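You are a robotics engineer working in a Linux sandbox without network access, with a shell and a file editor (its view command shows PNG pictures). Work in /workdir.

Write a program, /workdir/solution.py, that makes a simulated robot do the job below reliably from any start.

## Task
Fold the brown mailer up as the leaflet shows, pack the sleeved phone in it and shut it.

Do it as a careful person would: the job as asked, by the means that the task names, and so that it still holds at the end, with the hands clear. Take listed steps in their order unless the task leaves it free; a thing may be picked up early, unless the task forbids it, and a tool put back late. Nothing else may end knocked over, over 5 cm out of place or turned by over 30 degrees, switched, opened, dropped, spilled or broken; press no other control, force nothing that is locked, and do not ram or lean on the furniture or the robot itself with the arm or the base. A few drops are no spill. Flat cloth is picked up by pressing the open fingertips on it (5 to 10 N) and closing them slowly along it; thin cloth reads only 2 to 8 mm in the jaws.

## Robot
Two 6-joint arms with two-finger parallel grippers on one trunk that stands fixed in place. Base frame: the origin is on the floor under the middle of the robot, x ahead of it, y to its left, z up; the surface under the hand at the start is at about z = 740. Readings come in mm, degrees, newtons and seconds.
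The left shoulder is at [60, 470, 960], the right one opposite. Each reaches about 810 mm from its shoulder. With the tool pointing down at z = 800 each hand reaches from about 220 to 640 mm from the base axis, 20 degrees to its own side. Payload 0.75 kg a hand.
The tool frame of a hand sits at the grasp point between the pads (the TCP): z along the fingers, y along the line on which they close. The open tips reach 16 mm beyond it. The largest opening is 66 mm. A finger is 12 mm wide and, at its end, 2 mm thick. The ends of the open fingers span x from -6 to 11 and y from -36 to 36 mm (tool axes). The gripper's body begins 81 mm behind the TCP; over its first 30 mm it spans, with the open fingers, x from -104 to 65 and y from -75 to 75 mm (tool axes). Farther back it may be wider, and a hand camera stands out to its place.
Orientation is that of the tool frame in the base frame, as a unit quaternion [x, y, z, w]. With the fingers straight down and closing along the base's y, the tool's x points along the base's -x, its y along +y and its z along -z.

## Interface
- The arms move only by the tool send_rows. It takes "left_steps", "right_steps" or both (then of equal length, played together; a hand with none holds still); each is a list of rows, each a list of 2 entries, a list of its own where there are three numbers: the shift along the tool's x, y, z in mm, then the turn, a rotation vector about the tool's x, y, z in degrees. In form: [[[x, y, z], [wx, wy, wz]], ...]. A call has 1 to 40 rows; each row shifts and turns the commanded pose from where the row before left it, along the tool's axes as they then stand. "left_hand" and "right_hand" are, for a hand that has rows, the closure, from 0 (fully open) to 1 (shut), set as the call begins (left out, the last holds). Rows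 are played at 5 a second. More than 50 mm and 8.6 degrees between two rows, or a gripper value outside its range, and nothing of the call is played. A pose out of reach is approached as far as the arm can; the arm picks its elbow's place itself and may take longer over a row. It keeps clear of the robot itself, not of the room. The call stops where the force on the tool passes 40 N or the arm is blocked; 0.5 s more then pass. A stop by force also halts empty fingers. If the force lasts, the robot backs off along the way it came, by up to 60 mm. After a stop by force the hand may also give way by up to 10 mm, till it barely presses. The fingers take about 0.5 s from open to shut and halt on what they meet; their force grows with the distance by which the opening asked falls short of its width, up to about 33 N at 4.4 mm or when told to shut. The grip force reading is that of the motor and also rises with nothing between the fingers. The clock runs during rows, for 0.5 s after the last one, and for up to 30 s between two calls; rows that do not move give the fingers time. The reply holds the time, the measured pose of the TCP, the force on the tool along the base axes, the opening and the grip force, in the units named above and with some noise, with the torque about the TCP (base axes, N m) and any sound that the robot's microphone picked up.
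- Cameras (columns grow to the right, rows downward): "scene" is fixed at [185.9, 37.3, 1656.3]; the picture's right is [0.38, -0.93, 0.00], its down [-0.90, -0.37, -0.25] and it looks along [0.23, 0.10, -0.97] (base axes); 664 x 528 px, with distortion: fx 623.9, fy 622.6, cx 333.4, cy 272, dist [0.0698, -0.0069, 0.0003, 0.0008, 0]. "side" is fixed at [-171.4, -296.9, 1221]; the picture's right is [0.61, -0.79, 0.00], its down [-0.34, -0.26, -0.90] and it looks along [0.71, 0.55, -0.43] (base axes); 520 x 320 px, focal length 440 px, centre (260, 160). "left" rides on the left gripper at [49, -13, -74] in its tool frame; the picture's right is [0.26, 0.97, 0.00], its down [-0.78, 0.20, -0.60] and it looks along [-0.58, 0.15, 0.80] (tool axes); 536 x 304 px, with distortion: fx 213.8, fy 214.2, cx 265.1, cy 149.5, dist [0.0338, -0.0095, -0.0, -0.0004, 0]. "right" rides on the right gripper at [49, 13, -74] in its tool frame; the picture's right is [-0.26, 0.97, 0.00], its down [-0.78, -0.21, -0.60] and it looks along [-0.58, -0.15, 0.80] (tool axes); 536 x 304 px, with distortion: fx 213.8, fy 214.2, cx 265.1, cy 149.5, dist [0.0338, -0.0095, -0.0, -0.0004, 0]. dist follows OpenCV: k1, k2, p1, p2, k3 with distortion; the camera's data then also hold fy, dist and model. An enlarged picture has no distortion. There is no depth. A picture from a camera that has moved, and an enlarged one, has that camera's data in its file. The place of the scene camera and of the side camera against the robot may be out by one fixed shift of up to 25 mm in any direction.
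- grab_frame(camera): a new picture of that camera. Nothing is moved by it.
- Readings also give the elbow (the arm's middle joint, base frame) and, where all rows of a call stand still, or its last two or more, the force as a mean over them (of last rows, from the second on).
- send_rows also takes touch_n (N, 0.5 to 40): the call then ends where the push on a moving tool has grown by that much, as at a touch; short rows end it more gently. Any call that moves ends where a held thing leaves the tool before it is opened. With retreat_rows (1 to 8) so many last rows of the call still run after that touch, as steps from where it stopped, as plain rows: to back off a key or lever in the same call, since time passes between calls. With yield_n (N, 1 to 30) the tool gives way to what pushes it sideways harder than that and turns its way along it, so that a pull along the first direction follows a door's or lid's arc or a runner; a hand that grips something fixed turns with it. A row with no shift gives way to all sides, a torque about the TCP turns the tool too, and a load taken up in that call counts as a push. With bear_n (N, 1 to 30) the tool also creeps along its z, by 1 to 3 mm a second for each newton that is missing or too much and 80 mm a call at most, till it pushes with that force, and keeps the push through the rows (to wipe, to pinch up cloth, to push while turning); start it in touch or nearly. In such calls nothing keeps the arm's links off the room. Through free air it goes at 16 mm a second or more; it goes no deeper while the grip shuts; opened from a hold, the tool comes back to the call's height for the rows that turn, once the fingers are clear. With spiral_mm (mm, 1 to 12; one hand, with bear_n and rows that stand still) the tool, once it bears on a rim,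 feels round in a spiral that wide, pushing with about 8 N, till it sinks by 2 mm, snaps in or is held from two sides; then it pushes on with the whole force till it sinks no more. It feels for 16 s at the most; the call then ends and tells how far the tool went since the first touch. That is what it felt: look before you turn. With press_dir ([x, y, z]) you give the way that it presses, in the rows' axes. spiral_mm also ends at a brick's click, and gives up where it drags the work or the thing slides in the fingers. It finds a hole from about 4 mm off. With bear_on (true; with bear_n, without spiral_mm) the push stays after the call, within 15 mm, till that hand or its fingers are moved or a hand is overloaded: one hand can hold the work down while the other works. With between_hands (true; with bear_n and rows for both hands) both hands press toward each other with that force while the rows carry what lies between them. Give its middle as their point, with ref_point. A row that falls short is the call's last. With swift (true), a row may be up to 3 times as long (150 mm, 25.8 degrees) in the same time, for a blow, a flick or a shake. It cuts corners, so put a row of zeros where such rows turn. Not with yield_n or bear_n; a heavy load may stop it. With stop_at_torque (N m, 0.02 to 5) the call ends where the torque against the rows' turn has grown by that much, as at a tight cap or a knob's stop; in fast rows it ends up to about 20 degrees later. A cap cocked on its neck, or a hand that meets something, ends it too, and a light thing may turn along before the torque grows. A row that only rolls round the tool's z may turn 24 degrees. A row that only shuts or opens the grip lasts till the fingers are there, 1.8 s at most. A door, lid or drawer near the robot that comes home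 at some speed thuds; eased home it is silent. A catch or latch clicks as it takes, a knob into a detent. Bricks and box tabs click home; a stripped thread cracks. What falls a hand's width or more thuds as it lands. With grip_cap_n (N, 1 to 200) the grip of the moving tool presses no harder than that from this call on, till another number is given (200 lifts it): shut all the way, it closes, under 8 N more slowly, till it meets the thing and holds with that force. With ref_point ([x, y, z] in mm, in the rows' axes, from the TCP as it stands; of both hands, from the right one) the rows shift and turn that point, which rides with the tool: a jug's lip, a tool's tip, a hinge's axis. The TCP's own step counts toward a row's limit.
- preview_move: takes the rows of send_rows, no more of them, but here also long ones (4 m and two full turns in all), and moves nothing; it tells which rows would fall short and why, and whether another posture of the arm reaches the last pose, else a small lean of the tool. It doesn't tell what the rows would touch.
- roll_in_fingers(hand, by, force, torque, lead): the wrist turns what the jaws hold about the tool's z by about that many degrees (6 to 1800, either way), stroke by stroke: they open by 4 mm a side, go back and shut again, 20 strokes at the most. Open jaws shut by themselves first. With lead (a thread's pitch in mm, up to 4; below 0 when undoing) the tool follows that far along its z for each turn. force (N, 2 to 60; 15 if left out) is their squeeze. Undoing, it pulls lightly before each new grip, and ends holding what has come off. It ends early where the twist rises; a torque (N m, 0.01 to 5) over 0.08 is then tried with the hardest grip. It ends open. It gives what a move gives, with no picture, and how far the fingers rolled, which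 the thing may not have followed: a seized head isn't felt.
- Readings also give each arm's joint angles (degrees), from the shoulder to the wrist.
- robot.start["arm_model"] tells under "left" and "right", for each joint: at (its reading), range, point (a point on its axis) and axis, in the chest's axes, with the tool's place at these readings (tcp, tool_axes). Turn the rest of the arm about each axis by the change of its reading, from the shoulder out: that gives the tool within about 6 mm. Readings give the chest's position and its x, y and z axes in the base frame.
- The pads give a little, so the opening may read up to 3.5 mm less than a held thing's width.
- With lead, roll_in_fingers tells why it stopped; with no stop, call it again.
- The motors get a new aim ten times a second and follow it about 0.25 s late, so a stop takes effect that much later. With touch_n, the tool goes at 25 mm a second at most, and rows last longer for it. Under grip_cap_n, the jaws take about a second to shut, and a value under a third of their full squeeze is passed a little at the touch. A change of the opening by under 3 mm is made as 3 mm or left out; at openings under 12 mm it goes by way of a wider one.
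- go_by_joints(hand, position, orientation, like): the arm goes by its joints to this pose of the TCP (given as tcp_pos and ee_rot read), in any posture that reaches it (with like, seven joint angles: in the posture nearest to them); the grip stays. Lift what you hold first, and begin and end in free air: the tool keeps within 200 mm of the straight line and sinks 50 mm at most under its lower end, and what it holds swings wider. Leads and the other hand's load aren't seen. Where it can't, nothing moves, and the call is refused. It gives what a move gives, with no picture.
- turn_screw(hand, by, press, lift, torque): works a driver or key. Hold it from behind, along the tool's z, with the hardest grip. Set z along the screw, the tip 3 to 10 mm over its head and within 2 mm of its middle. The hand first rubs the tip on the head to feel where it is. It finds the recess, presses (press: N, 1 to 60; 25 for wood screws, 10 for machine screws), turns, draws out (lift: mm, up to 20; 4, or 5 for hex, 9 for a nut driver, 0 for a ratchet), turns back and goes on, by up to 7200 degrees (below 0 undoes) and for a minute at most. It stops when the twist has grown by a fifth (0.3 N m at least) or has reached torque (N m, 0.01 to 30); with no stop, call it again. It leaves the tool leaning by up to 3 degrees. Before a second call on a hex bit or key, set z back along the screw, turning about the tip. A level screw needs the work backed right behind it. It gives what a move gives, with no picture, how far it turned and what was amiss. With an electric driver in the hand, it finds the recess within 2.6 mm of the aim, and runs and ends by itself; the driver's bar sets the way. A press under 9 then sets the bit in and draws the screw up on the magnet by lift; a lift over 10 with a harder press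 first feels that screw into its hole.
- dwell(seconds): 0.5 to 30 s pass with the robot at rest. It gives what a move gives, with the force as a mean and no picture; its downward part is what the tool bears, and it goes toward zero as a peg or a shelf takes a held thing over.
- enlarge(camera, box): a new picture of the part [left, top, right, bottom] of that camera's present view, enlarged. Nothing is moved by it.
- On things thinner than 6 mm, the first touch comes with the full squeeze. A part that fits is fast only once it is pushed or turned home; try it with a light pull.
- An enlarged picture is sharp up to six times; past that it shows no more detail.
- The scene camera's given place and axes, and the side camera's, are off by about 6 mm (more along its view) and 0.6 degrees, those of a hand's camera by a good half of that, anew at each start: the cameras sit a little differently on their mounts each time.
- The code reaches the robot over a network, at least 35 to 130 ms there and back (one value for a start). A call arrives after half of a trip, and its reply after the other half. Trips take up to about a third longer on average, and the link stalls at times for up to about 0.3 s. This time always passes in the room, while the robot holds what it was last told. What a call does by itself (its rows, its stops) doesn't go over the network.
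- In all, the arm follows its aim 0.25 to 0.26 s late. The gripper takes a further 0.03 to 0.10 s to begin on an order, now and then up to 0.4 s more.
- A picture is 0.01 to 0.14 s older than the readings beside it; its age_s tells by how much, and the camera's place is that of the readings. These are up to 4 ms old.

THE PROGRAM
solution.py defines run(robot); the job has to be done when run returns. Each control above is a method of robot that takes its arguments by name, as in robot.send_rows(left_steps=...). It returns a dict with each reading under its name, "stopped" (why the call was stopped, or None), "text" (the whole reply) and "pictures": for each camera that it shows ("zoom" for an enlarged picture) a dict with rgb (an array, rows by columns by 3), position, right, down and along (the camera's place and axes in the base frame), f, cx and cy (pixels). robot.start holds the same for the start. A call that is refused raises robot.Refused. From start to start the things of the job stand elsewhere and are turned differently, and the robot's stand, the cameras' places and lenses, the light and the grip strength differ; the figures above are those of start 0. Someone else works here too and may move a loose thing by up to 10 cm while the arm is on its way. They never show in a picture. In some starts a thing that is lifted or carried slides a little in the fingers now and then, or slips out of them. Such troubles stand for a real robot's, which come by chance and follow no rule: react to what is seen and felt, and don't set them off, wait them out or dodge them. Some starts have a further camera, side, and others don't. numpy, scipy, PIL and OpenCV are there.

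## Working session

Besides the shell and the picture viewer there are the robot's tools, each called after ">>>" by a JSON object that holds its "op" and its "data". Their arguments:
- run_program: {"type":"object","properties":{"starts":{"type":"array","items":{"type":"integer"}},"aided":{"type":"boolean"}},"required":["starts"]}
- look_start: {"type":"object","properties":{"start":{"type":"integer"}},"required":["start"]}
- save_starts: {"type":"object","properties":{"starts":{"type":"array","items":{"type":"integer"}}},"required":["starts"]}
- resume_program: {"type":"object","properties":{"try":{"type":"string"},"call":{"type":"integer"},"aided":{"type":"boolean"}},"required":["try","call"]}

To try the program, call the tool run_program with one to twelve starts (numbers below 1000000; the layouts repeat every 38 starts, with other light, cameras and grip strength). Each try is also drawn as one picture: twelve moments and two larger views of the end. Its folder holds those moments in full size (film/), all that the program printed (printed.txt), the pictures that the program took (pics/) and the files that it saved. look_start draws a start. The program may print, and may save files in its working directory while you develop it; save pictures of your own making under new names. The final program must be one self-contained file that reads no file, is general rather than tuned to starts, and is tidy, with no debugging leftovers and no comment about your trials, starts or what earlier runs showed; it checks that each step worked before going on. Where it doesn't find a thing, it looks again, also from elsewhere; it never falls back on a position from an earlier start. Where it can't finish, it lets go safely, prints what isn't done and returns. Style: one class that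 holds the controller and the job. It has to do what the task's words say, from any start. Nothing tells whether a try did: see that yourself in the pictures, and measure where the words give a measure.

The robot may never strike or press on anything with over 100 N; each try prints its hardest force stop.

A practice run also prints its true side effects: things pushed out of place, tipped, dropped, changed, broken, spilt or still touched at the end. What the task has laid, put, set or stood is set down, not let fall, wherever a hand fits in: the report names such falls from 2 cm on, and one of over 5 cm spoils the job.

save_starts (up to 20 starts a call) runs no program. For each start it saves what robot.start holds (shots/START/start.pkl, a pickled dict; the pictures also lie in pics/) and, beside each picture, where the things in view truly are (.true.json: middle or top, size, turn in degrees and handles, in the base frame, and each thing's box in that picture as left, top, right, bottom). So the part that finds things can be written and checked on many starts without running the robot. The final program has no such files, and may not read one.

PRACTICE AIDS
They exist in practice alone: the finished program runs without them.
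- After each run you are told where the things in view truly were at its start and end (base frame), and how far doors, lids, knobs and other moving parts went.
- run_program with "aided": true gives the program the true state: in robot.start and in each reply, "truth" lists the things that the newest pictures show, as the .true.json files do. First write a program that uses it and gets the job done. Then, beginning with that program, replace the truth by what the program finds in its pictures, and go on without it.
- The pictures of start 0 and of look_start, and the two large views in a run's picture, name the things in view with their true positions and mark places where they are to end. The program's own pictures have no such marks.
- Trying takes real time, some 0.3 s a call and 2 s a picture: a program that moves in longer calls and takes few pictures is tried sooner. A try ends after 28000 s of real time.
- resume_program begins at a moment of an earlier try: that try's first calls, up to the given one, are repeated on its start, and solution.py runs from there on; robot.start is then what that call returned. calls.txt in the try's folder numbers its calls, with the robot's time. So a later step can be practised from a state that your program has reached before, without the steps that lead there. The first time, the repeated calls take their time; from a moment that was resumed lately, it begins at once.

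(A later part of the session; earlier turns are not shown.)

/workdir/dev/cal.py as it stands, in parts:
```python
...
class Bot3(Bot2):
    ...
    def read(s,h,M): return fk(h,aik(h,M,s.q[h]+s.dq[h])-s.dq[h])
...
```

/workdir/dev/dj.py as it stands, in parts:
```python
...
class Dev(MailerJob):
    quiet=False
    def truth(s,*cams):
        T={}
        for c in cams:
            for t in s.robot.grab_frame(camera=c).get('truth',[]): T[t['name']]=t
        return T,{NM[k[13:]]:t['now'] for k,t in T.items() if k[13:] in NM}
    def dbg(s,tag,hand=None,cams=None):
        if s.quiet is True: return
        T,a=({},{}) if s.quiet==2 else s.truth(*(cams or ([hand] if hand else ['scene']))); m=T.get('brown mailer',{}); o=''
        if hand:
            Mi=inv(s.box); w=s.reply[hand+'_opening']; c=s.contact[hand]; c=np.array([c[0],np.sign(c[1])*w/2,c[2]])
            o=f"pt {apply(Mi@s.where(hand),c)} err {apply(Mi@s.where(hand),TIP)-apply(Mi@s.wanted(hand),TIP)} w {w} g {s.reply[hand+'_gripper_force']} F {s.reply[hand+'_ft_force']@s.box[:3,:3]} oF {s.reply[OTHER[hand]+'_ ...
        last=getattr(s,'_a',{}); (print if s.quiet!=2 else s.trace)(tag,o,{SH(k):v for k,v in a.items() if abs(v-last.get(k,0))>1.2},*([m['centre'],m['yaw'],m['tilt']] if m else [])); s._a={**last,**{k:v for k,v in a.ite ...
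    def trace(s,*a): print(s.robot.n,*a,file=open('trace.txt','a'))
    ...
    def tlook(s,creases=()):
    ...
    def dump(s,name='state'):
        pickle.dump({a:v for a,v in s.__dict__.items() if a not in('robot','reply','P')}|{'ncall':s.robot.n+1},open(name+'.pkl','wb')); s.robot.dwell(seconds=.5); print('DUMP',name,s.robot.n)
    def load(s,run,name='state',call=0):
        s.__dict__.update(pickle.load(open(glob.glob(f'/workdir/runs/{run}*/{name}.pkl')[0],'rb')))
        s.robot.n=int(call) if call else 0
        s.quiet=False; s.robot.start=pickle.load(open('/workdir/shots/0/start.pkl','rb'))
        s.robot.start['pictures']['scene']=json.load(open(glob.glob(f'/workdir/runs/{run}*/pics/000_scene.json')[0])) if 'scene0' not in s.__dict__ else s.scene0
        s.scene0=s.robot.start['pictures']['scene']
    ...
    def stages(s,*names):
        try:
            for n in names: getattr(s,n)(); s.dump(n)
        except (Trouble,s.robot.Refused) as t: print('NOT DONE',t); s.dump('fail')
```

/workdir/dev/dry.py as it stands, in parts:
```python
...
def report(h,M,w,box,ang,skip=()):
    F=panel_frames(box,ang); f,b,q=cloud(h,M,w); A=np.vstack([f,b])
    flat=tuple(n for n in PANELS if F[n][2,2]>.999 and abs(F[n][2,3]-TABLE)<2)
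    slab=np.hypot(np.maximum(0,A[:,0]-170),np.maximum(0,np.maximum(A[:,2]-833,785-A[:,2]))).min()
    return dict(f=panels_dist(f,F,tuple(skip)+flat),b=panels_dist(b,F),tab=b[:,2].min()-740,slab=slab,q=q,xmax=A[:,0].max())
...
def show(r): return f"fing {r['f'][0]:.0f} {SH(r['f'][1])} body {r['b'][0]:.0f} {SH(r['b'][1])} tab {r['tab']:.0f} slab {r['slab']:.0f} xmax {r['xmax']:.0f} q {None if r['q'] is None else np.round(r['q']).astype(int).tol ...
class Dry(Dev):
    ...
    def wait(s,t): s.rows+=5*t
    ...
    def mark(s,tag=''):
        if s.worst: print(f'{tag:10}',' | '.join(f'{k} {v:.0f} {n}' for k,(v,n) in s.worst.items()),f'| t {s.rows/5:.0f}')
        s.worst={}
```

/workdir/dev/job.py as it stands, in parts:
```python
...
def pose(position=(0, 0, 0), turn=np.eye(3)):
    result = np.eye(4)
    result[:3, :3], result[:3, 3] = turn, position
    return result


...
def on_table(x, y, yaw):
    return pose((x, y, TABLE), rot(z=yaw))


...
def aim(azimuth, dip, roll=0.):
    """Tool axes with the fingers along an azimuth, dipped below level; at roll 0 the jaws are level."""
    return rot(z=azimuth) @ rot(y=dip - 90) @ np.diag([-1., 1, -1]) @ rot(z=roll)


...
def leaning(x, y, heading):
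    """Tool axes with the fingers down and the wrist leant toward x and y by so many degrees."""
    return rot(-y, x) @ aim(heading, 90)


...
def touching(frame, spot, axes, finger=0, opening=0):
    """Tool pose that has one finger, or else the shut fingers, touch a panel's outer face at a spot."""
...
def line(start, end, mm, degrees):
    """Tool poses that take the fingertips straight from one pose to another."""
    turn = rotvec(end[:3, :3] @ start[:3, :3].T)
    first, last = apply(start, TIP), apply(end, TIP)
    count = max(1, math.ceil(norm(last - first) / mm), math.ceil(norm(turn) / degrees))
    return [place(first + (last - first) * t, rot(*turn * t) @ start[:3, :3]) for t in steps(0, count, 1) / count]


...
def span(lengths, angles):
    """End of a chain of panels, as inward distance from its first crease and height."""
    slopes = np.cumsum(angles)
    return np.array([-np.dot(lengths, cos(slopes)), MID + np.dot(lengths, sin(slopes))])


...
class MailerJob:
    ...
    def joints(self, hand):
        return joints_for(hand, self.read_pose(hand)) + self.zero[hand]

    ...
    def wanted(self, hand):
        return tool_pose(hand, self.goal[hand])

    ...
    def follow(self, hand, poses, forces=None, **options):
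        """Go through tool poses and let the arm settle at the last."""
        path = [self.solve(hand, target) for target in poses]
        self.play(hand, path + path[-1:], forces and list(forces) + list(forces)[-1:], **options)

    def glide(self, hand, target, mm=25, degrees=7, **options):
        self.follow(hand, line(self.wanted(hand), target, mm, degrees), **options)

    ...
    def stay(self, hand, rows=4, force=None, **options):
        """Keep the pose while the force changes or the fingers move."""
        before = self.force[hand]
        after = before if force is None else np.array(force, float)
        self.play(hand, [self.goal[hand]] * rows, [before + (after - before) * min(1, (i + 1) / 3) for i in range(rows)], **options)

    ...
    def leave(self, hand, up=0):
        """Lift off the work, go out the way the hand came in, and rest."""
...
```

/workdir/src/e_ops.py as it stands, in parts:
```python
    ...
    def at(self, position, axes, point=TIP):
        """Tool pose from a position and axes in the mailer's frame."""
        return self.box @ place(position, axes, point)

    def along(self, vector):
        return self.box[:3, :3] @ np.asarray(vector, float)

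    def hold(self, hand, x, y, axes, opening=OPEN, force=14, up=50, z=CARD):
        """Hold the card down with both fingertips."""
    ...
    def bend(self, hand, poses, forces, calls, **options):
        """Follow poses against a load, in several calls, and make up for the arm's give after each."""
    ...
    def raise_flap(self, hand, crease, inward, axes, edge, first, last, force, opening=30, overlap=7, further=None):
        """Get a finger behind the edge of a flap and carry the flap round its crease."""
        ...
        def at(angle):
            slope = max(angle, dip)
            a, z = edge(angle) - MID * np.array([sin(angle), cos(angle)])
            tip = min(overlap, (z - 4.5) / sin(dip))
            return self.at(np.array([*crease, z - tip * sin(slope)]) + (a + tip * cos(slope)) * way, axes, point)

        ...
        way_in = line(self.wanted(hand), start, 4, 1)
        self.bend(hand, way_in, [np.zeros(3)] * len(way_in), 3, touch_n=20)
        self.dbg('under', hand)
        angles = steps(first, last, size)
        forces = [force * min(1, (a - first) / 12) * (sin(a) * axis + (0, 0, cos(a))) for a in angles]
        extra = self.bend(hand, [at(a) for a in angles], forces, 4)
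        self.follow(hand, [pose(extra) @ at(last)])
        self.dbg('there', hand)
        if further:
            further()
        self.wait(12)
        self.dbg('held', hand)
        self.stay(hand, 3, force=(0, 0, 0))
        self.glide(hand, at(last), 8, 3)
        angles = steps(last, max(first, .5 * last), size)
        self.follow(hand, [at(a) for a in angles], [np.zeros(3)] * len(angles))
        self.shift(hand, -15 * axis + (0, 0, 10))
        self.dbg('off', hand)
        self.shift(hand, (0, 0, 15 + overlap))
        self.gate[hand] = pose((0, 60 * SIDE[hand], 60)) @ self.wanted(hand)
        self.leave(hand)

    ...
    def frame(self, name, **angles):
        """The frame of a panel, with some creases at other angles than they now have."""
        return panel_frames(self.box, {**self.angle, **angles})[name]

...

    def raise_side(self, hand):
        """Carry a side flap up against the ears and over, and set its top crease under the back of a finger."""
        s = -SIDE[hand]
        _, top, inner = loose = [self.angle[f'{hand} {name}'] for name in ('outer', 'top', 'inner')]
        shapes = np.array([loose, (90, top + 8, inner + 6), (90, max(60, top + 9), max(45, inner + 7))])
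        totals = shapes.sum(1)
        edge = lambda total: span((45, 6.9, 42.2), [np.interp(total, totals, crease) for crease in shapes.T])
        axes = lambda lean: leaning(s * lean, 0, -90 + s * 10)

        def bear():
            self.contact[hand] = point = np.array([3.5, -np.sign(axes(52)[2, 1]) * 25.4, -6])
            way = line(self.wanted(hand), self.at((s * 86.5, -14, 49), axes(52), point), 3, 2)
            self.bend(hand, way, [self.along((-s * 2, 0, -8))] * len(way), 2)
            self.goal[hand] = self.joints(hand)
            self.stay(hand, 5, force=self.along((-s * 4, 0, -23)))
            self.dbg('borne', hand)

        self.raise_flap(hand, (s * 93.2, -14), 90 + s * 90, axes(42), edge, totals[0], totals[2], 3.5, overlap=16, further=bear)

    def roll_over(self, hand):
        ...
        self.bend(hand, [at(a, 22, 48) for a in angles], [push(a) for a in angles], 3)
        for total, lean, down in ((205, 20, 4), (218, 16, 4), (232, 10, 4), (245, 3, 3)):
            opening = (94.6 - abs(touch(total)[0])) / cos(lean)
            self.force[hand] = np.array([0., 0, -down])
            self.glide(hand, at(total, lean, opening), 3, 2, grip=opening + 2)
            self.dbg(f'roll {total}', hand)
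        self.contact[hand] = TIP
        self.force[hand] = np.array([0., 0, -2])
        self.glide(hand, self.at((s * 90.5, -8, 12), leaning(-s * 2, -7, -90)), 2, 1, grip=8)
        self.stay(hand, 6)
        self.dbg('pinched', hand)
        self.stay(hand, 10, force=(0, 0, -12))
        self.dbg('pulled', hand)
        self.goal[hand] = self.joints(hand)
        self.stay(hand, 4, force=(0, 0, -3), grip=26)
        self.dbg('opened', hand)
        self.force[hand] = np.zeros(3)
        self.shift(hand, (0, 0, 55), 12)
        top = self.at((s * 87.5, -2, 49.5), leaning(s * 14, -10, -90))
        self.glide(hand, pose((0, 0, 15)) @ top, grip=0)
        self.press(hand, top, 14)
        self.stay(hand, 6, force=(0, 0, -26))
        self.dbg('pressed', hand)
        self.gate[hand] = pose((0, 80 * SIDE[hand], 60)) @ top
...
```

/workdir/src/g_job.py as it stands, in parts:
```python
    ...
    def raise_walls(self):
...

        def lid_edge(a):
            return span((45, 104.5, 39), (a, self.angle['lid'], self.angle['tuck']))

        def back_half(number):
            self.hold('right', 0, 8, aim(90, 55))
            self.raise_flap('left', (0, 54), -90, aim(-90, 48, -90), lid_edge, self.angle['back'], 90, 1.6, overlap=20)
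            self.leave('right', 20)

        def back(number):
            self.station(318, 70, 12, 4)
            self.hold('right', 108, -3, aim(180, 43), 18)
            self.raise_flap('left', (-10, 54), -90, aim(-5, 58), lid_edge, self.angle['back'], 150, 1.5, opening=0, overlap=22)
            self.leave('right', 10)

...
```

>>> {"op": "resume_program", "data": {"try": "072_start41", "call": 576, "aided": true}}

```text
start 41: the program ran to its end; ended at 1250 s after 46 calls; force stops 0; side effects: rb tray was pushed out of place; picture: runs/074_start41/film.png
truly, at the start (base frame, mm): brown mailer middle [461.0, 198.0, 741.0], turned -8.0 degrees; sleeved phone middle [462.0, -77.0, 756.0], turned 25.0 degrees; brown mailer inside top [462.0, 202.0, 743.0], turned -8.0 degrees; blue parts tray middle [462.0, -77.0, 745.0], turned 25.0 degrees; brown mailer left front ear middle [339.0, 140.0, 741.0], turned to -0.0 degrees (shut 90.0, open 0.0); brown mailer left back ear middle [359.0, 289.0, 741.0], turned to 0.0 degrees (shut 90.0, open 0.0); brown mailer front wall middle [450.0, 123.0, 741.0], turned to 0.0 degrees (shut 90.0, open 0.0); brown mailer left lid wing middle [385.0, 364.0, 741.0], turned to 0.0 degrees (shut 90.0, open 0.0); brown mailer left inner wall middle [295.0, 222.0, 741.0], turned to 0.0 degrees (shut 90.0, open 0.0); brown mailer left wall top middle [321.0, 218.0, 741.0], turned to 0.0 degrees (shut 90.0, open 0.0); brown mailer left outer wall middle [346.0, 215.0, 741.0], turned to 0.0 degrees (shut 90.0, open 0.0); brown mailer back wall middle [472.0, 274.0, 741.0], turned to -0.0 degrees (shut 90.0, open 0.0); brown mailer lid middle [482.0, 348.0, 741.0], turned to -0.0 degrees (shut 90.0,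 open 0.0); brown mailer right front ear middle [563.0, 108.0, 741.0], turned to -0.0 degrees (shut 90.0, open 0.0); brown mailer tuck flap middle [492.0, 419.0, 741.0], turned to -0.0 degrees (shut 90.0, open 0.0); brown mailer right lid wing middle [579.0, 337.0, 741.0], turned to 0.0 degrees (shut 90.0, open 0.0)
truly, at the end (base frame, mm): brown mailer middle [356.0, 38.0, 741.0], turned -90.0 degrees; sleeved phone middle [404.0, -337.0, 756.0], turned 24.0 degrees; brown mailer inside top [360.0, 38.0, 743.0], turned -90.0 degrees; brown mailer left inner wall middle [357.0, 205.0, 742.0], turned to -0.0 degrees (shut 90.0, open 0.0); brown mailer left lid wing middle [418.0, 135.0, 840.0], turned to 0.1 degrees (shut 90.0, open 0.0); blue parts tray middle [404.0, -337.0, 745.0], turned 24.0 degrees; brown mailer left front ear middle [324.0, 130.0, 764.0], turned to 87.2 degrees (shut 90.0, open 0.0); brown mailer left wall top middle [357.0, 180.0, 742.0], turned to 0.3 degrees (shut 90.0, open 0.0); brown mailer left outer wall middle [357.0, 154.0, 742.0], turned to 0.1 degrees (shut 90.0, open 0.0); brown mailer left back ear middle [390.0, 130.0, 766.0], turned to 83.7 degrees (shut 90.0, open 0.0); brown mailer right wall top middle [355.0, -82.0, 781.0], turned to 52.1 degrees (shut 90.0, open 0.0); brown mailer tuck flap middle [414.0, 38.0, 909.0], turned to 17.0 degrees (shut 90.0, open 0.0); brown mailer right inner wall middle [355.0, -59.0, 788.0], turned to 63.7 degrees (shut 90.0, open 0.0); brown mailer right lid wing middle [417.0, -60.0, 840.0], turned to -0.7 degrees (shut 90.0, open 0.0); brown mailer right front ear middle [323.0, -53.0, 764.0], turned to 85.1 degrees (shut 90.0, open 0.0); brown mailer right outer wall middle [355.0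, -69.0, 759.0], turned to 52.4 degrees (shut 90.0, open 0.0)
truly, parts that move: brown mailer left front ear turns from 90 (shut) to 0 (open) degrees: -0 at the start, -0 to 87.2 on the way, 87.2 at the end; brown mailer left back ear turns from 90 (shut) to 0 (open) degrees: 0 at the start, 0 to 83.8 on the way, 83.7 at the end; brown mailer front wall turns from 90 (shut) to 0 (open) degrees: 0 at the start, 0 to 87.6 on the way, 86.7 at the end; brown mailer left lid wing turns from 90 (shut) to 0 (open) degrees: 0 at the start, 0 to 0.2 on the way, 0.1 at the end; brown mailer left inner wall turns from 90 (shut) to 0 (open) degrees: 0 at the start, 0 to 0 on the way, -0 at the end; brown mailer left wall top turns from 90 (shut) to 0 (open) degrees: 0 at the start, 0 to 0.3 on the way, 0.3 at the end; brown mailer left outer wall turns from 90 (shut) to 0 (open) degrees: 0 at the start, 0 to 0.1 on the way, 0.1 at the end; brown mailer back wall turns from 90 (shut) to 0 (open) degrees: -0 at the start, -0 to 84.9 on the way, 82.2 at the end
bend pt [90.3 -8.4 61.9] err [-0.5 -0.3 -1.2] w 48.3 g 0.1 F [ 5.6 -3.7  0.7] oF [-1.  -0.9 18.2] {'Rtop': 59.7, 'Rinner': 27.9, 'Router': 63.4} [355.0, 38.0, 741.0] -91.0 0
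bend pt [76.8 -8.4 49.5] err [ 2.7 -0.7 -4. ] w 48.3 g 0.2 F [ 4.8 -2.9  4. ] oF [-1.5  0.1 18. ] {'Rtop': 74.4, 'Rinner': 33.2, 'Router': 73.7, 'Rfe': 87.5} [355.0, 38.0, 741.0] -91.0 0
bend pt [66.2 -8.4 37.6] err [ 4.1 -1.  -4.1] w 48.3 g 0.6 F [ 4.1 -2.9  4.1] oF [-0.5 -0.8 17.5] {'Rtop': 77.7, 'Router': 86.5, 'Rinner': 42.5, 'Rfe': 89.1, 'Rbe': 92.0} [355.0, 38.0, 741.0] -91.0 0
roll 205 pt [65.8 -9.3 34.2] err [ 2.7 -1.2 -4.7] w 34.4 g 0.3 F [ 5.1 -2.4  3.6] oF [-0.9  0.4 18.6] {'Rtop': 82.3, 'Rinner': 43.8, 'Rbe': 88.7} [355.0, 38.0, 741.0] -91.0 0
roll 218 pt [66.8 -9.1 29.5] err [ 1.8 -1.1 -3.5] w 31.5 g 0.6 F [ 5.1 -3.2  3. ] oF [-1.  -0.4 17.5] {'Rtop': 87.5, 'Rinner': 45.9} [355.0, 38.0, 741.0] -91.0 0
roll 232 pt [66.3 -9.4 20.6] err [ 1.3 -1.4 -3.2] w 31.3 g 0.2 F [ 4.8 -3.4  2.7] oF [-1.9 -0.9 17.4] {'Rinner': 50.7, 'Router': 87.8, 'Rtop': 92.4, 'back': 84.3} [355.0, 38.0, 741.0] -91.0 0
roll 245 pt [70.2 -8.7 13. ] err [ 0.9 -0.8 -1.9] w 26.0 g 1.1 F [ 5.7 -3.4  3.9] oF [-0.8  0.1 17.3] {'Rinner': 59.8, 'Rtop': 94.7} [355.0, 38.0, 741.0] -91.0 0
pinched pt [91.  -7.8 13.4] err [0.5 0.2 1.4] w 8.4 g 25.7 F [ 7.4 -4.7  6.2] oF [-1.6 -0.1 18.7] {'Rinner': 110.3, 'Router': 90.4, 'Rtop': 69.8, 'front': 86.7} [355.0, 39.0, 741.0] -90.0 0
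pulled pt [90.9 -7.8 13.2] err [0.4 0.2 1.2] w 8.4 g 26.4 F [ 1.4  0.2 19.6] oF [-1.8 -0.3 17.7] {} [356.0, 39.0, 741.0] -90.0 0
opened pt [ 94.9 -10.5   4.7] err [ 4.  -2.7 -8.5] w 26.5 g 0.0 F [0.7 0.7 0.4] oF [-2.6 -1.4 19.5] {'Rinner': 108.6} [356.0, 39.0, 741.0] -90.0 0
pressed pt [90.1 -1.2 49.7] err [ 1.  -0.  -0.7] w 0.0 g 22.9 F [-11.6   6.   31.5] oF [-0.5  0.9 15. ] {'back': 82.7} [356.0, 38.0, 741.0] -90.0 0
LOOK [351.9  40.4] -89.7 {'Router': 52.4, 'Rtop': 52.1, 'Rinner': 63.7}
DUMP rolled 622
```

```bash
cd /workdir; python3 - <<'E'
p='src/e_ops.py'; s=open(p).read()
a=s.index("        self.glide(hand, self.at((s * 90.5, -8, 12)"); b=s.index("        self.dbg('opened', hand)")
s=s[:a]+'''        self.glide(hand, self.at((s * 90.5, -8, 14), leaning(-s * 2, -7, -90)), 2, 1, grip=0)
        self.dbg('pinched', hand)
        for cap in (14, 10, 7, 5):
            self.stay(hand, 8, force=(0, 0, -.7 * cap), grip=0, grip_cap_n=cap)
            self.dbg(f'eased {cap}', hand)
        self.goal[hand] = self.joints(hand)
        self.stay(hand, 4, force=(0, 0, 0), grip=26, grip_cap_n=200)
'''+s[b:]
open(p,'w').write(s)
p='dev/dj.py'; s=open(p).read()
s=s.replace("if abs(v-last.get(k,0))>1.2","if abs(v-last.get(k,0))>s.eps").replace("    quiet=False\n","    quiet=False; eps=1.2\n",1)
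open(p,'w').write(s)
E
sed -i "s/576)$/576); j.eps=.25/" solution.py; cat solution.py
```

```text
import sys; sys.path.insert(0,'/workdir/dev')
from dj import *
def run(robot):
    j=Dev(robot); j.load('072','stood',576); j.eps=.25
    j.roll_over('right'); j.leave('left',10); j.tlook(); j.dump('rolled')
```

>>> {"op": "resume_program", "data": {"try": "072_start41", "call": 576, "aided": true}}

```text
start 41: the program ran to its end; ended at 1255 s after 51 calls; force stops 0; side effects: rb tray was pushed out of place; picture: runs/075_start41/film.png
truly, at the start (base frame, mm): brown mailer middle [461.0, 198.0, 741.0], turned -8.0 degrees; sleeved phone middle [462.0, -77.0, 756.0], turned 25.0 degrees; brown mailer inside top [462.0, 202.0, 743.0], turned -8.0 degrees; blue parts tray middle [462.0, -77.0, 745.0], turned 25.0 degrees; brown mailer left front ear middle [339.0, 140.0, 741.0], turned to -0.0 degrees (shut 90.0, open 0.0); brown mailer left back ear middle [359.0, 289.0, 741.0], turned to 0.0 degrees (shut 90.0, open 0.0); brown mailer front wall middle [450.0, 123.0, 741.0], turned to 0.0 degrees (shut 90.0, open 0.0); brown mailer left lid wing middle [385.0, 364.0, 741.0], turned to 0.0 degrees (shut 90.0, open 0.0); brown mailer left inner wall middle [295.0, 222.0, 741.0], turned to 0.0 degrees (shut 90.0, open 0.0); brown mailer left wall top middle [321.0, 218.0, 741.0], turned to 0.0 degrees (shut 90.0, open 0.0); brown mailer left outer wall middle [346.0, 215.0, 741.0], turned to 0.0 degrees (shut 90.0, open 0.0); brown mailer back wall middle [472.0, 274.0, 741.0], turned to -0.0 degrees (shut 90.0, open 0.0); brown mailer lid middle [482.0, 348.0, 741.0], turned to -0.0 degrees (shut 90.0, open 0.0); brown mailer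 right front ear middle [563.0, 108.0, 741.0], turned to -0.0 degrees (shut 90.0, open 0.0); brown mailer tuck flap middle [492.0, 419.0, 741.0], turned to -0.0 degrees (shut 90.0, open 0.0); brown mailer right lid wing middle [579.0, 337.0, 741.0], turned to 0.0 degrees (shut 90.0, open 0.0)
truly, at the end (base frame, mm): brown mailer middle [355.0, 38.0, 741.0], turned -91.0 degrees; sleeved phone middle [404.0, -337.0, 756.0], turned 24.0 degrees; brown mailer inside top [359.0, 38.0, 743.0], turned -91.0 degrees; brown mailer left lid wing middle [408.0, 135.0, 841.0], turned to 0.1 degrees (shut 90.0, open 0.0); brown mailer left inner wall middle [357.0, 205.0, 742.0], turned to -0.0 degrees (shut 90.0, open 0.0); blue parts tray middle [404.0, -337.0, 745.0], turned 24.0 degrees; brown mailer left front ear middle [325.0, 129.0, 763.0], turned to 87.1 degrees (shut 90.0, open 0.0); brown mailer left wall top middle [357.0, 180.0, 742.0], turned to 0.3 degrees (shut 90.0, open 0.0); brown mailer left outer wall middle [357.0, 154.0, 742.0], turned to 0.1 degrees (shut 90.0, open 0.0); brown mailer left back ear middle [388.0, 130.0, 764.0], turned to 83.7 degrees (shut 90.0, open 0.0); brown mailer tuck flap middle [397.0, 37.0, 909.0], turned to 17.0 degrees (shut 90.0, open 0.0); brown mailer right lid wing middle [406.0, -60.0, 841.0], turned to -0.7 degrees (shut 90.0, open 0.0); brown mailer right wall top middle [354.0, -52.0, 786.0], turned to 92.2 degrees (shut 90.0, open 0.0); brown mailer right front ear middle [323.0, -52.0, 763.0], turned to 89.4 degrees (shut 90.0, open 0.0); brown mailer front wall middle [301.0, 39.0, 764.0], turned to 88.1 degrees (shut 90.0, open 0.0); brown mailer lid middle [407.0, 38.0, 839.0], turned to 6.0 degrees (shut 90.0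, open 0.0)
truly, parts that move: brown mailer left front ear turns from 90 (shut) to 0 (open) degrees: -0 at the start, -0 to 87.2 on the way, 87.1 at the end; brown mailer left back ear turns from 90 (shut) to 0 (open) degrees: 0 at the start, 0 to 83.8 on the way, 83.7 at the end; brown mailer front wall turns from 90 (shut) to 0 (open) degrees: 0 at the start, 0 to 88.1 on the way, 88.1 at the end; brown mailer left lid wing turns from 90 (shut) to 0 (open) degrees: 0 at the start, 0 to 0.2 on the way, 0.1 at the end; brown mailer left inner wall turns from 90 (shut) to 0 (open) degrees: 0 at the start, 0 to 0 on the way, -0 at the end; brown mailer left wall top turns from 90 (shut) to 0 (open) degrees: 0 at the start, 0 to 0.3 on the way, 0.3 at the end; brown mailer left outer wall turns from 90 (shut) to 0 (open) degrees: 0 at the start, 0 to 0.1 on the way, 0.1 at the end; brown mailer back wall turns from 90 (shut) to 0 (open) degrees: -0 at the start, -0 to 87.9 on the way, 87.9 at the end
  4. ] oF [-1.4  0.1 17.9] {'Rtop': 74.7, 'Rinner': 33.4, 'Router': 73.1, 'Rfe': 87.4} [355.0, 38.0, 741.0] -91.0 0
bend pt [64.8 -8.5 37.9] err [ 3.  -1.2 -4.1] w 48.3 g 0.7 F [ 4.3 -3.1  3.7] oF [-0.4 -0.8 17.6] {'Rtop': 75.1, 'Router': 87.5, 'Rinner': 43.3, 'Rfe': 89.2, 'Rbe': 96.1, 'back': 83.0} [355.0, 38.0, 741.0] -91.0 0
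roll 205 pt [65.9 -9.6 34.3] err [ 2.8 -1.7 -4.5] w 34.4 g 0.3 F [ 5.4 -3.   3.8] oF [-1.1  0.8 18.4] {'Rtop': 81.1, 'Rinner': 45.1, 'Router': 84.8, 'Rfe': 88.9, 'Rbe': 88.5, 'back': 83.8} [355.0, 38.0, 741.0] -91.0 0
roll 218 pt [67.5 -9.5 29.3] err [ 2.2 -1.5 -3.7] w 30.7 g 0.7 F [ 5.2 -3.2  3.1] oF [-1.  -0.4 17.5] {'Rtop': 89.3, 'Router': 87.3, 'Rfe': 89.2, 'Rbe': 89.0} [355.0, 38.0, 741.0] -91.0 0
roll 232 pt [66.5 -8.8 21.2] err [ 1.2 -0.8 -2.5] w 30.7 g 0.5 F [ 5.4 -3.2  3.3] oF [-1.5 -0.9 17.3] {'Rinner': 51.1, 'Router': 87.7, 'Rtop': 91.6, 'Rbe': 89.3} [355.0, 38.0, 741.0] -91.0 0
roll 245 pt [71.1 -8.  13.5] err [ 1.4 -0.  -1.3] w 25.2 g 1.1 F [ 5.8 -3.5  4. ] oF [-0.9  0.2 17.3] {'Rinner': 59.8, 'Router': 88.5, 'Rtop': 95.4, 'Rbe': 89.7, 'back': 85.2} [355.0, 38.0, 741.0] -91.0 0
pinched pt [91.3 -7.6 13.6] err [ 0.8  0.4 -0.4] w 8.6 g 16.2 F [ 7.  -5.1  5.1] oF [-3.  -0.3 18.5] {'Rinner': 108.6, 'Router': 90.4, 'Rtop': 71.6, 'Rfe': 89.8, 'front': 86.8, 'back': 83.4} [355.0, 38.0, 741.0] -91.0 0
eased 14 pt [91.3 -7.6 13.5] err [ 0.8  0.4 -0.5] w 8.6 g 16.6 F [-1.  -0.  13.7] oF [-2.1  0.1 17.6] {'Rinner': 107.9, 'Rtop': 72.3} [355.0, 38.0, 741.0] -91.0 0
eased 10 pt [91.2 -7.6 13.5] err [ 0.7  0.4 -0.5] w 8.6 g 16.5 F [-1.5 -0.4 13.2] oF [-1.1 -0.5 17.5] {'Rinner': 107.2, 'Rtop': 73.1} [355.0, 38.0, 741.0] -91.0 0
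eased 7 pt [91.4 -7.6 13.4] err [ 0.9  0.4 -0.6] w 8.6 g 16.5 F [ 6.  -3.6  6. ] oF [-0.8 -0.  18.4] {'Rinner': 106.9, 'Rtop': 73.4} [355.0, 38.0, 741.0] -91.0 0
eased 5 pt [91.3 -7.5 13.5] err [ 0.8  0.5 -0.5] w 8.6 g 16.7 F [ 3.2 -1.4  7.6] oF [-0.2 -0.9 18. ] {} [355.0, 38.0, 741.0] -91.0 0
opened pt [92.  -8.  11.2] err [ 0.7 -0.4 -2.3] w 25.6 g 0.1 F [ 2.9 -0.9  1.2] oF [-2.4 -0.5 18.7] {'Rinner': 104.2, 'Router': 89.6, 'Rfe': 89.4, 'Rtop': 74.6, 'Rbe': 89.4} [355.0, 38.0, 741.0] -91.0 0
HEARD click, click
pressed pt [88.8 -1.  48.4] err [ 0.8 -0.1 -1.5] w 0.0 g 25.7 F [-13.4   8.1  24. ] oF [-0.4 -0.4 17. ] {'Rtop': 91.3, 'Router': 89.2, 'Rinner': 87.8, 'front': 88.1, 'back': 87.9} [355.0, 38.0, 741.0] -91.0 0
LOOK [351.1  40.4] -90.2 {'back': 87.26997750093683, 'Rtop': 92.2, 'Rfe': 89.4}
DUMP rolled 627
```

```bash
cd /workdir; python3 - <<'E'
p='src/e_ops.py'; s=open(p).read()
a=s.index("        self.glide(hand, self.at((s * 90.5, -8, 14)"); b=s.index("        self.goal[hand] = self.joints(hand)\n        self.stay(hand, 4, force=(0, 0, 0), grip=26, grip_cap_n=200)")
s=s[:a]+'''        self.glide(hand, self.at((s * 90.5, -8, 15), leaning(-s * 2, -7, -90)), 2, 1, grip=0, grip_cap_n=16)
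        for squeeze in (16, 20, 25, 32):
            self.stay(hand, 7, grip=0, grip_cap_n=squeeze)
            self.dbg('pinched', hand)
            if self.reply[hand + '_opening'] < 11:
                break
        self.stay(hand, 20, force=(0, 0, -20))
        self.dbg('pulled', hand)
'''+s[b:]
s=s.replace('''        if further:
            further()
        self.wait(12)
        self.dbg('held', hand)
        self.stay(hand, 3, force=(0, 0, 0))
        self.glide(hand, at(last), 8, 3)
''','''        way_back = further() if further else []
        self.wait(12)
        self.dbg('held', hand)
        self.stay(hand, 3, force=(0, 0, 0))
        for target in way_back + [at(last)]:
            self.glide(hand, target, 8, 3)
''')
s=s.replace("            self.dbg('borne', hand)\n","            self.dbg('borne', hand)\n            return []\n")
s=s.replace('''    def raise_side(self, hand):''','''    def lid_edge(self, back):
        return span((45, 104.5, 39), (back, self.angle['lid'], self.angle['tuck']))

    def raise_back(self, hand, last):
        """Carry the back wall over by the edge of the lid, and press it farther down from near its crease."""
        axes = aim(-5, 58)

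        def press_down():
            stops = [touching(self.frame('lid', back=angle, lid=0), (-10, y, 0), self.box[:3, :3] @ axes)
                     for angle, y in ((148, 154), (last, 122))]
            for stop, force in zip(stops, (2.5, 4)):
                way = line(self.wanted(hand), stop, 6, 1)
                extra = self.bend(hand, way, [self.along((0, -.4 * force, -force))] * len(way), 3)
            self.follow(hand, [pose(extra) @ stop])
            return stops[:1]

        self.raise_flap(hand, (-10, 54), -90, axes, self.lid_edge, self.angle['back'], 146, 1.5, 0, 22, press_down)

    def raise_side(self, hand):''')
open(p,'w').write(s)
p='src/g_job.py'; s=open(p).read()
s=s.replace('''        def lid_edge(a):
            return span((45, 104.5, 39), (a, self.angle['lid'], self.angle['tuck']))

''','').replace("aim(-90, 48, -90), lid_edge,","aim(-90, 48, -90), self.lid_edge,")
s=s.replace("self.hold('right', 108, -3, aim(180, 43), 18)","self.hold('right', 118, -6, aim(180, 43), 18)")
s=s.replace("self.raise_flap('left', (-10, 54), -90, aim(-5, 58), lid_edge, self.angle['back'], 150, 1.5, opening=0, overlap=22)","self.raise_back('left', 158)")
open(p,'w').write(s)
E
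cd dev; cat > t5.py <<'E'
from dry import *
A={'front':88,'back':44,'lid':2,'tuck':15,'right front ear':-20}
j=Dry(on_table(320,70,-90),A); j.far=512
j.hold('right',118,-6,aim(180,43),18); j.mark('hold')
for a in (150,160,165): print(a,show(report('right',j.wanted('right'),18,j.box,{**j.angle,'back':a,'lid':min(0,153-a)})))
j.skip=('back','lid','tuck')
j.raise_back('left',158)
E
python3 t5.py | cut -c1-170
cat > /workdir/solution.py <<'E'
import sys; sys.path.insert(0,'/workdir/dev')
from dj import *
def run(robot):
    j=Dev(robot); j.load('067','raise_walls',332)
    j.hold('right', 118, -6, aim(180, 43), 18); j.raise_back('left',158); j.leave('right',10); j.tlook(); j.dump('raise_walls')
E
```

```text
hold       fing 30 r: | body 30 r: | tab 22 r: | slab 69 r: | -x -389 r: | lee 19 r:j5 | hands 99 r: | t 6
150 fing 7 Rbe body 30  tab 22 slab 69 xmax 389 q [47, 38, 114, 107, 32, -142]
160 fing 7 Rwing body 30  tab 22 slab 69 xmax 389 q [47, 38, 114, 107, 32, -142]
165 fing 5 Rwing body 30  tab 22 slab 69 xmax 389 q [47, 38, 114, 107, 32, -142]
bend       fing 30 l: | body 30 l: | tab 167 l: | slab 178 l: | -x -621 l: | lee 21 l:j2 | hands 99 l: | t 13
bend       fing 30 l: | body 30 l: | tab 165 l: | slab 289 l: | -x -603 l: | lee 25 l:j2 | hands 99 l: | t 14
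bend       fing 30 l: | body 30 l: | tab 163 l: | slab 278 l: | -x -585 l: | lee 28 l:j2 | hands 99 l: | t 15
bend       fing 30 l: | body 30 l: | tab 175 l: | slab 230 l: | -x -566 l: | lee 33 l:j2 | hands 99 l: | t 17
bend       fing 30 l: | body 30 l: | tab 206 l: | slab 172 l: | -x -485 l: | lee 34 l:j5 | hands 99 l: | t 19
bend       fing 30 l: | body 30 l: | tab 178 l: | slab 110 l: | -x -411 l: | lee 24 l:j5 | hands 99 l: | t 21
bend       fing 30 l: | body 30 l: | tab 126 l: | slab 46 l: | -x -350 l: | lee 13 l:j5 | hands 99 l: | t 23
there      fing 30 l: | body 30 l: | tab 126 l: | slab 46 l: | -x -312 l: | lee 13 l:j5 | hands 99 l: | t 23
bend       fing 30 l: | body 30 l: | tab 118 l: | slab 50 l: | -x -333 l: | lee 13 l:j5 | hands 99 l: | t 24
bend       fing 23 l:front | body 30 l: | tab 110 l: | slab 53 l: | -x -353 l: | lee 14 l:j5 | hands 99 l: | t 25
bend       fing 22 l:front | body 30 l: | tab 102 l: | slab 57 l: | -x -374 l: | lee 16 l:j5 | hands 99 l: | t 26
bend       fing 27 l:front | body 30 l: | tab 93 l: | slab 65 l: | -x -381 l: | lee 17 l:j5 | hands 99 l: | t 27
bend       fing 29 l:front | body 30 l: | tab 84 l: | slab 68 l: | -x -388 l: | lee 17 l:j5 | hands 95 l: | t 27
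bend       fing 30 l: | body 30 l: | tab 75 l: | slab 72 l: | -x -395 l: | lee 17 l:j5 | hands 93 l: | t 28
held       fing 30 l: | body 30 l: | tab 75 l: | slab 75 l: | -x -395 l: | lee 17 l:j5 | hands 93 l: | t 40
off        fing 22 l:front | body 30 l: | tab 75 l: | slab 46 l: | -x -513 l: | lee 13 l:j5 | hands 93 l: | t 50
```

>>> {"op": "resume_program", "data": {"try": "067_start41", "call": 332, "aided": true}}

```text
start 41: the program ran to its end; ended at 732 s after 59 calls; force stops 0; side effects: rb tray was pushed out of place; picture: runs/076_start41/film.png
truly, at the start (base frame, mm): brown mailer middle [461.0, 198.0, 741.0], turned -8.0 degrees; sleeved phone middle [462.0, -77.0, 756.0], turned 25.0 degrees; brown mailer inside top [462.0, 202.0, 743.0], turned -8.0 degrees; blue parts tray middle [462.0, -77.0, 745.0], turned 25.0 degrees; brown mailer left front ear middle [339.0, 140.0, 741.0], turned to -0.0 degrees (shut 90.0, open 0.0); brown mailer left back ear middle [359.0, 289.0, 741.0], turned to 0.0 degrees (shut 90.0, open 0.0); brown mailer front wall middle [450.0, 123.0, 741.0], turned to 0.0 degrees (shut 90.0, open 0.0); brown mailer left lid wing middle [385.0, 364.0, 741.0], turned to 0.0 degrees (shut 90.0, open 0.0); brown mailer left inner wall middle [295.0, 222.0, 741.0], turned to 0.0 degrees (shut 90.0, open 0.0); brown mailer left wall top middle [321.0, 218.0, 741.0], turned to 0.0 degrees (shut 90.0, open 0.0); brown mailer left outer wall middle [346.0, 215.0, 741.0], turned to 0.0 degrees (shut 90.0, open 0.0); brown mailer back wall middle [472.0, 274.0, 741.0], turned to -0.0 degrees (shut 90.0, open 0.0); brown mailer lid middle [482.0, 348.0, 741.0], turned to -0.0 degrees (shut 90.0, open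 0.0); brown mailer right front ear middle [563.0, 108.0, 741.0], turned to -0.0 degrees (shut 90.0, open 0.0); brown mailer tuck flap middle [492.0, 419.0, 741.0], turned to -0.0 degrees (shut 90.0, open 0.0); brown mailer right lid wing middle [579.0, 337.0, 741.0], turned to 0.0 degrees (shut 90.0, open 0.0)
truly, at the end (base frame, mm): brown mailer middle [327.0, 69.0, 742.0], turned -91.0 degrees; sleeved phone middle [404.0, -337.0, 756.0], turned 24.0 degrees; brown mailer inside top [331.0, 68.0, 743.0], turned -91.0 degrees; brown mailer left lid wing middle [373.0, 166.0, 840.0], turned to 0.0 degrees (shut 90.0, open 0.0); brown mailer left front ear middle [264.0, 181.0, 762.0], turned to -20.9 degrees (shut 90.0, open 0.0); brown mailer left inner wall middle [329.0, 236.0, 742.0], turned to -0.0 degrees (shut 90.0, open 0.0); brown mailer left wall top middle [329.0, 210.0, 742.0], turned to 0.0 degrees (shut 90.0, open 0.0); brown mailer left outer wall middle [328.0, 185.0, 742.0], turned to 0.0 degrees (shut 90.0, open 0.0); brown mailer tuck flap middle [353.0, 68.0, 906.0], turned to 17.1 degrees (shut 90.0, open 0.0); blue parts tray middle [404.0, -337.0, 745.0], turned 24.0 degrees; brown mailer left back ear middle [388.0, 180.0, 763.0], turned to -14.0 degrees (shut 90.0, open 0.0); brown mailer lid middle [372.0, 68.0, 838.0], turned to 10.9 degrees (shut 90.0, open 0.0); brown mailer front wall middle [271.0, 69.0, 764.0], turned to 84.6 degrees (shut 90.0, open 0.0); brown mailer right inner wall middle [325.0, -99.0, 742.0], turned to 0.0 degrees (shut 90.0, open 0.0); brown mailer right lid wing middle [370.0, -30.0, 840.0], turned to -1.0 degrees (shut 90.0, open 0.0); brown mailer right front ear middle [261.0, -42.0, 762.0], turned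 to -20.9 degrees (shut 90.0, open 0.0)
truly, parts that move: brown mailer left front ear turns from 90 (shut) to 0 (open) degrees: -0 at the start, -21 to -0 on the way, -20.9 at the end; brown mailer left back ear turns from 90 (shut) to 0 (open) degrees: 0 at the start, -29.5 to 0 on the way, -14 at the end; brown mailer front wall turns from 90 (shut) to 0 (open) degrees: 0 at the start, 0 to 87.8 on the way, 84.6 at the end; brown mailer left lid wing turns from 90 (shut) to 0 (open) degrees: 0 at the start, 0 to 0.2 on the way, 0 at the end; brown mailer left inner wall turns from 90 (shut) to 0 (open) degrees: 0 at the start, 0 to 0 on the way, -0 at the end; brown mailer left wall top turns from 90 (shut) to 0 (open) degrees: 0 at the start, 0 to 0 on the way, 0 at the end; brown mailer left outer wall turns from 90 (shut) to 0 (open) degrees: 0 at the start, 0 to 0.1 on the way, 0 at the end; brown mailer back wall turns from 90 (shut) to 0 (open) degrees: -0 at the start, -0 to 148.5 on the way, 89.6 at the end
4] err [-0.5  1.2 -1. ] w 0.0 g 26.3 F [ 5.5  6.9 -0.6] oF [-0.1 -0.8 17.5] {'back': 85.2} [326.0, 68.0, 742.0] -91.0 0
under pt [-10.3  56.3 166.4] err [-0.5  1.2 -1. ] w 0.0 g 26.3 F [ 5.5  6.9 -0.6] oF [-0.1 -0.8 17.5] {} [326.0, 68.0, 742.0] -91.0 0
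bend pt [ -9.4   0.5 155.7] err [ 0.6 -1.7 -1.9] w 0.0 g 25.8 F [ 5.3  4.8 -1.6] oF [ 0.3  0.1 18.1] {'back': 104.1, 'Lfe': -21.0} [326.0, 68.0, 741.0] -91.0 0
bend pt [-10.8 -42.7 134.1] err [-0.4 -1.  -1.6] w 0.0 g 25.9 F [ 5.5  4.5 -1. ] oF [-0.   0.5 16.9] {'lid': 8.9, 'back': 119.8} [326.0, 68.0, 741.0] -91.0 0
bend pt [ -9.8 -73.5 106.1] err [ 0.  -1.  -0.6] w 0.0 g 25.5 F [0.3 1.5 3.6] oF [ 0.9  0.  17.3] {'lid': 10.2, 'back': 133.2} [326.0, 68.0, 741.0] -91.0 0
bend pt [-10.3 -94.9  70.1] err [-0.3 -0.  -0.1] w 0.0 g 26.1 F [1.6 2.4 3.6] oF [ 0.8  0.2 17. ] {'Rbe': -5.1, 'lid': 22.2, 'back': 138.6} [326.0, 68.0, 741.0] -91.0 0
there pt [-10.3 -95.7  68.6] err [-0.5 -0.2 -1. ] w 0.0 g 25.8 F [1.6 3.2 3.6] oF [ 0.   0.  17.3] {'Rbe': -6.6} [326.0, 68.0, 741.0] -91.0 0
bend pt [ -9.9 -78.6  63.8] err [-0.1 -5.5 -2.1] w 0.0 g 26.0 F [-4.1 -5.1  3.6] oF [ 1.1 -0.9 18.4] {'lid': 24.1} [327.0, 68.0, 741.0] -91.0 0
bend pt [-10.2 -50.2  62. ] err [-0.3 -3.4 -1.7] w 0.0 g 26.2 F [-4.4 -4.6  4.1] oF [ 0.5 -0.6 17.6] {'lid': 20.5} [327.0, 68.0, 741.0] -91.0 0
bend pt [-10.  -27.5  58.3] err [-0.2 -2.8 -1.9] w 0.0 g 26.0 F [-3.7 -4.   3.2] oF [ 0.2 -0.2 17.5] {'lid': 17.5} [327.0, 68.0, 741.0] -91.0 0
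bend pt [ -9.8 -24.1  48.2] err [ 0.1 -5.3 -2.5] w 0.0 g 25.5 F [-3.2 -4.   5.7] oF [-0.7  0.5 16.8] {'lid': 23.4, 'Rbe': -7.9, 'back': 140.1} [327.0, 68.0, 741.0] -91.0 0
bend pt [ -7.8 -14.   42.4] err [ 2.2 -4.7 -0.3] w 0.0 g 25.9 F [-3.5 -6.   8. ] oF [ 0.3 -0.4 17.5] {'lid': 24.8, 'Rbe': -10.4} [327.0, 68.0, 741.0] -91.0 0
bend pt [-5.6 -7.6 39.7] err [ 6.  -4.7  7.5] w 0.0 g 25.6 F [-5.4 -9.1 18.1] oF [-0.6 -0.2 17.2] {'lid': 21.4, 'Rbe': -14.4, 'back': 143.5, 'Lbe': -14.4} [327.0, 68.0, 741.0] -91.0 0
held pt [-6.  -7.3 36.8] err [ 8.7 -4.7 10.4] w 0.0 g 25.2 F [ 3.5 -3.4 18.2] oF [ 0.1  0.1 16.8] {'lid': 14.2, 'Rbe': -28.8, 'front': 84.6, 'back': 148.4, 'Lbe': -28.8} [327.0, 68.0, 741.0] -91.0 0
off pt [ -9.9  70.5 175.1] err [ 0.1 -0.2 -0.5] w 0.0 g 26.1 F [-5.6 -6.  -0.6] oF [-0.3 -0.1 16.9] {'Rbe': -14.0, 'lid': 10.9, 'back': 89.7, 'Lbe': -14.0} [327.0, 69.0, 741.0] -91.0 0
LOOK [322.9  70.8] -90.0 {'front': 84.6, 'back': 89.97515653212959, 'lid': 10.9, 'Lbe': -14.0, 'Rwing': -1.0}
DUMP raise_walls 391
```

```bash
cd /workdir; python3 - <<'E'
p='src/e_ops.py'; s=open(p).read()
a=s.index("    def raise_back(self"); b=s.index("    def raise_side(self")
s=s[:a]+'''    def raise_back(self, hand, force):
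        """Carry the back wall over by the edge of the lid, then bear on the wall itself."""
        axes = aim(-5, 58)

        def bear():
            stops = [touching(self.frame(name, back=136), (-10, y, 0), self.box[:3, :3] @ axes) for name, y in (('lid', 170), ('back', 93))]
            for stop in stops:
                way = line(self.wanted(hand), stop, 6, 1)
                self.bend(hand, way, [np.array([0, 0, -2.])] * len(way), 3)
            self.goal[hand] = self.joints(hand)
            self.stay(hand, 5, force=force * self.along((0, -.35, -.94)))
            self.dbg('borne', hand)
            return stops[::-1]

        self.raise_flap(hand, (-10, 54), -90, axes, self.lid_edge, self.angle['back'], 134, 1.5, 0, 22, bear)

'''+s[b:]
open(p,'w').write(s)
E
sed -i "s/self.raise_back('left', 158)/self.raise_back('left', 17 + 4 * number)/" src/g_job.py
cd dev; cat > t5.py <<'E'
from dry import *
A={'front':88,'back':136,'lid':7,'tuck':15,'right front ear':-20}
j=Dry(on_table(320,70,-90),A); j.far=512
for n,y in (('lid',170),('lid',140),('lid',110),('back',93)):
  for lid in (0,7):
    j.angle['lid']=lid
    print(n,y,show(report('left',touching(j.frame(n),(-10,y,0),j.box[:3,:3]@aim(-5,58)),0,j.box,j.angle)))
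E
python3 t5.py | cut -c1-170; sed -i "s/raise_back('left',158)/raise_back('left',17)/" ../solution.py
```

```text
lid 170 fing 2 lid body 30  tab 129 slab 84 xmax 376 q [49, 20, 115, 48, 31, -85]
lid 170 fing 3 lid body 30  tab 123 slab 75 xmax 370 q [50, 20, 116, 50, 30, -87]
lid 140 fing 2 lid body 20 tuck tab 108 slab 88 xmax 398 q [46, 25, 112, 51, 31, -90]
lid 140 fing 3 lid body 29 Lwing tab 105 slab 83 xmax 394 q [47, 25, 113, 52, 30, -91]
lid 110 fing 2 lid body 9 lid tab 87 slab 101 xmax 419 q [44, 30, 109, 52, 31, -94]
lid 110 fing 3 lid body 20 lid tab 87 slab 99 xmax 418 q [44, 29, 109, 53, 31, -94]
back 93 fing 2 back body 7 Lwing tab 76 slab 111 xmax 431 q [43, 32, 106, 53, 32, -96]
back 93 fing 2 back body 18 Lwing tab 76 slab 111 xmax 431 q [43, 32, 106, 53, 32, -96]
```

```bash
cd /workdir; python3 - <<'E'
p='dev/dj.py'; s=open(p).read()
s=s.replace("    quiet=False; eps=1.2\n","    quiet=False; eps=1.2; tags=()\n")
s=s.replace("        T,a=({},{}) if s.quiet==2 else","        loud=s.quiet!=2 or tag in s.tags\n        T,a=({},{}) if not loud else")
s=s.replace("(print if s.quiet!=2 else s.trace)(tag","(print if loud else s.trace)(tag")
open(p,'w').write(s)
E
cat > /workdir/solution.py <<'E'
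import sys; sys.path.insert(0,'/workdir/dev')
from dj import *
def run(robot):
    j=Dev(robot); j.load('067','prepare',180); j.quiet=2; j.tags=('held','borne','pulled','opened','gripped','lifted','down','shut')
    j.stages('raise_walls','fold_ears','fold_sides','pack_phone','shut_lid','return_tray')
E
```

```text
(no output)
```

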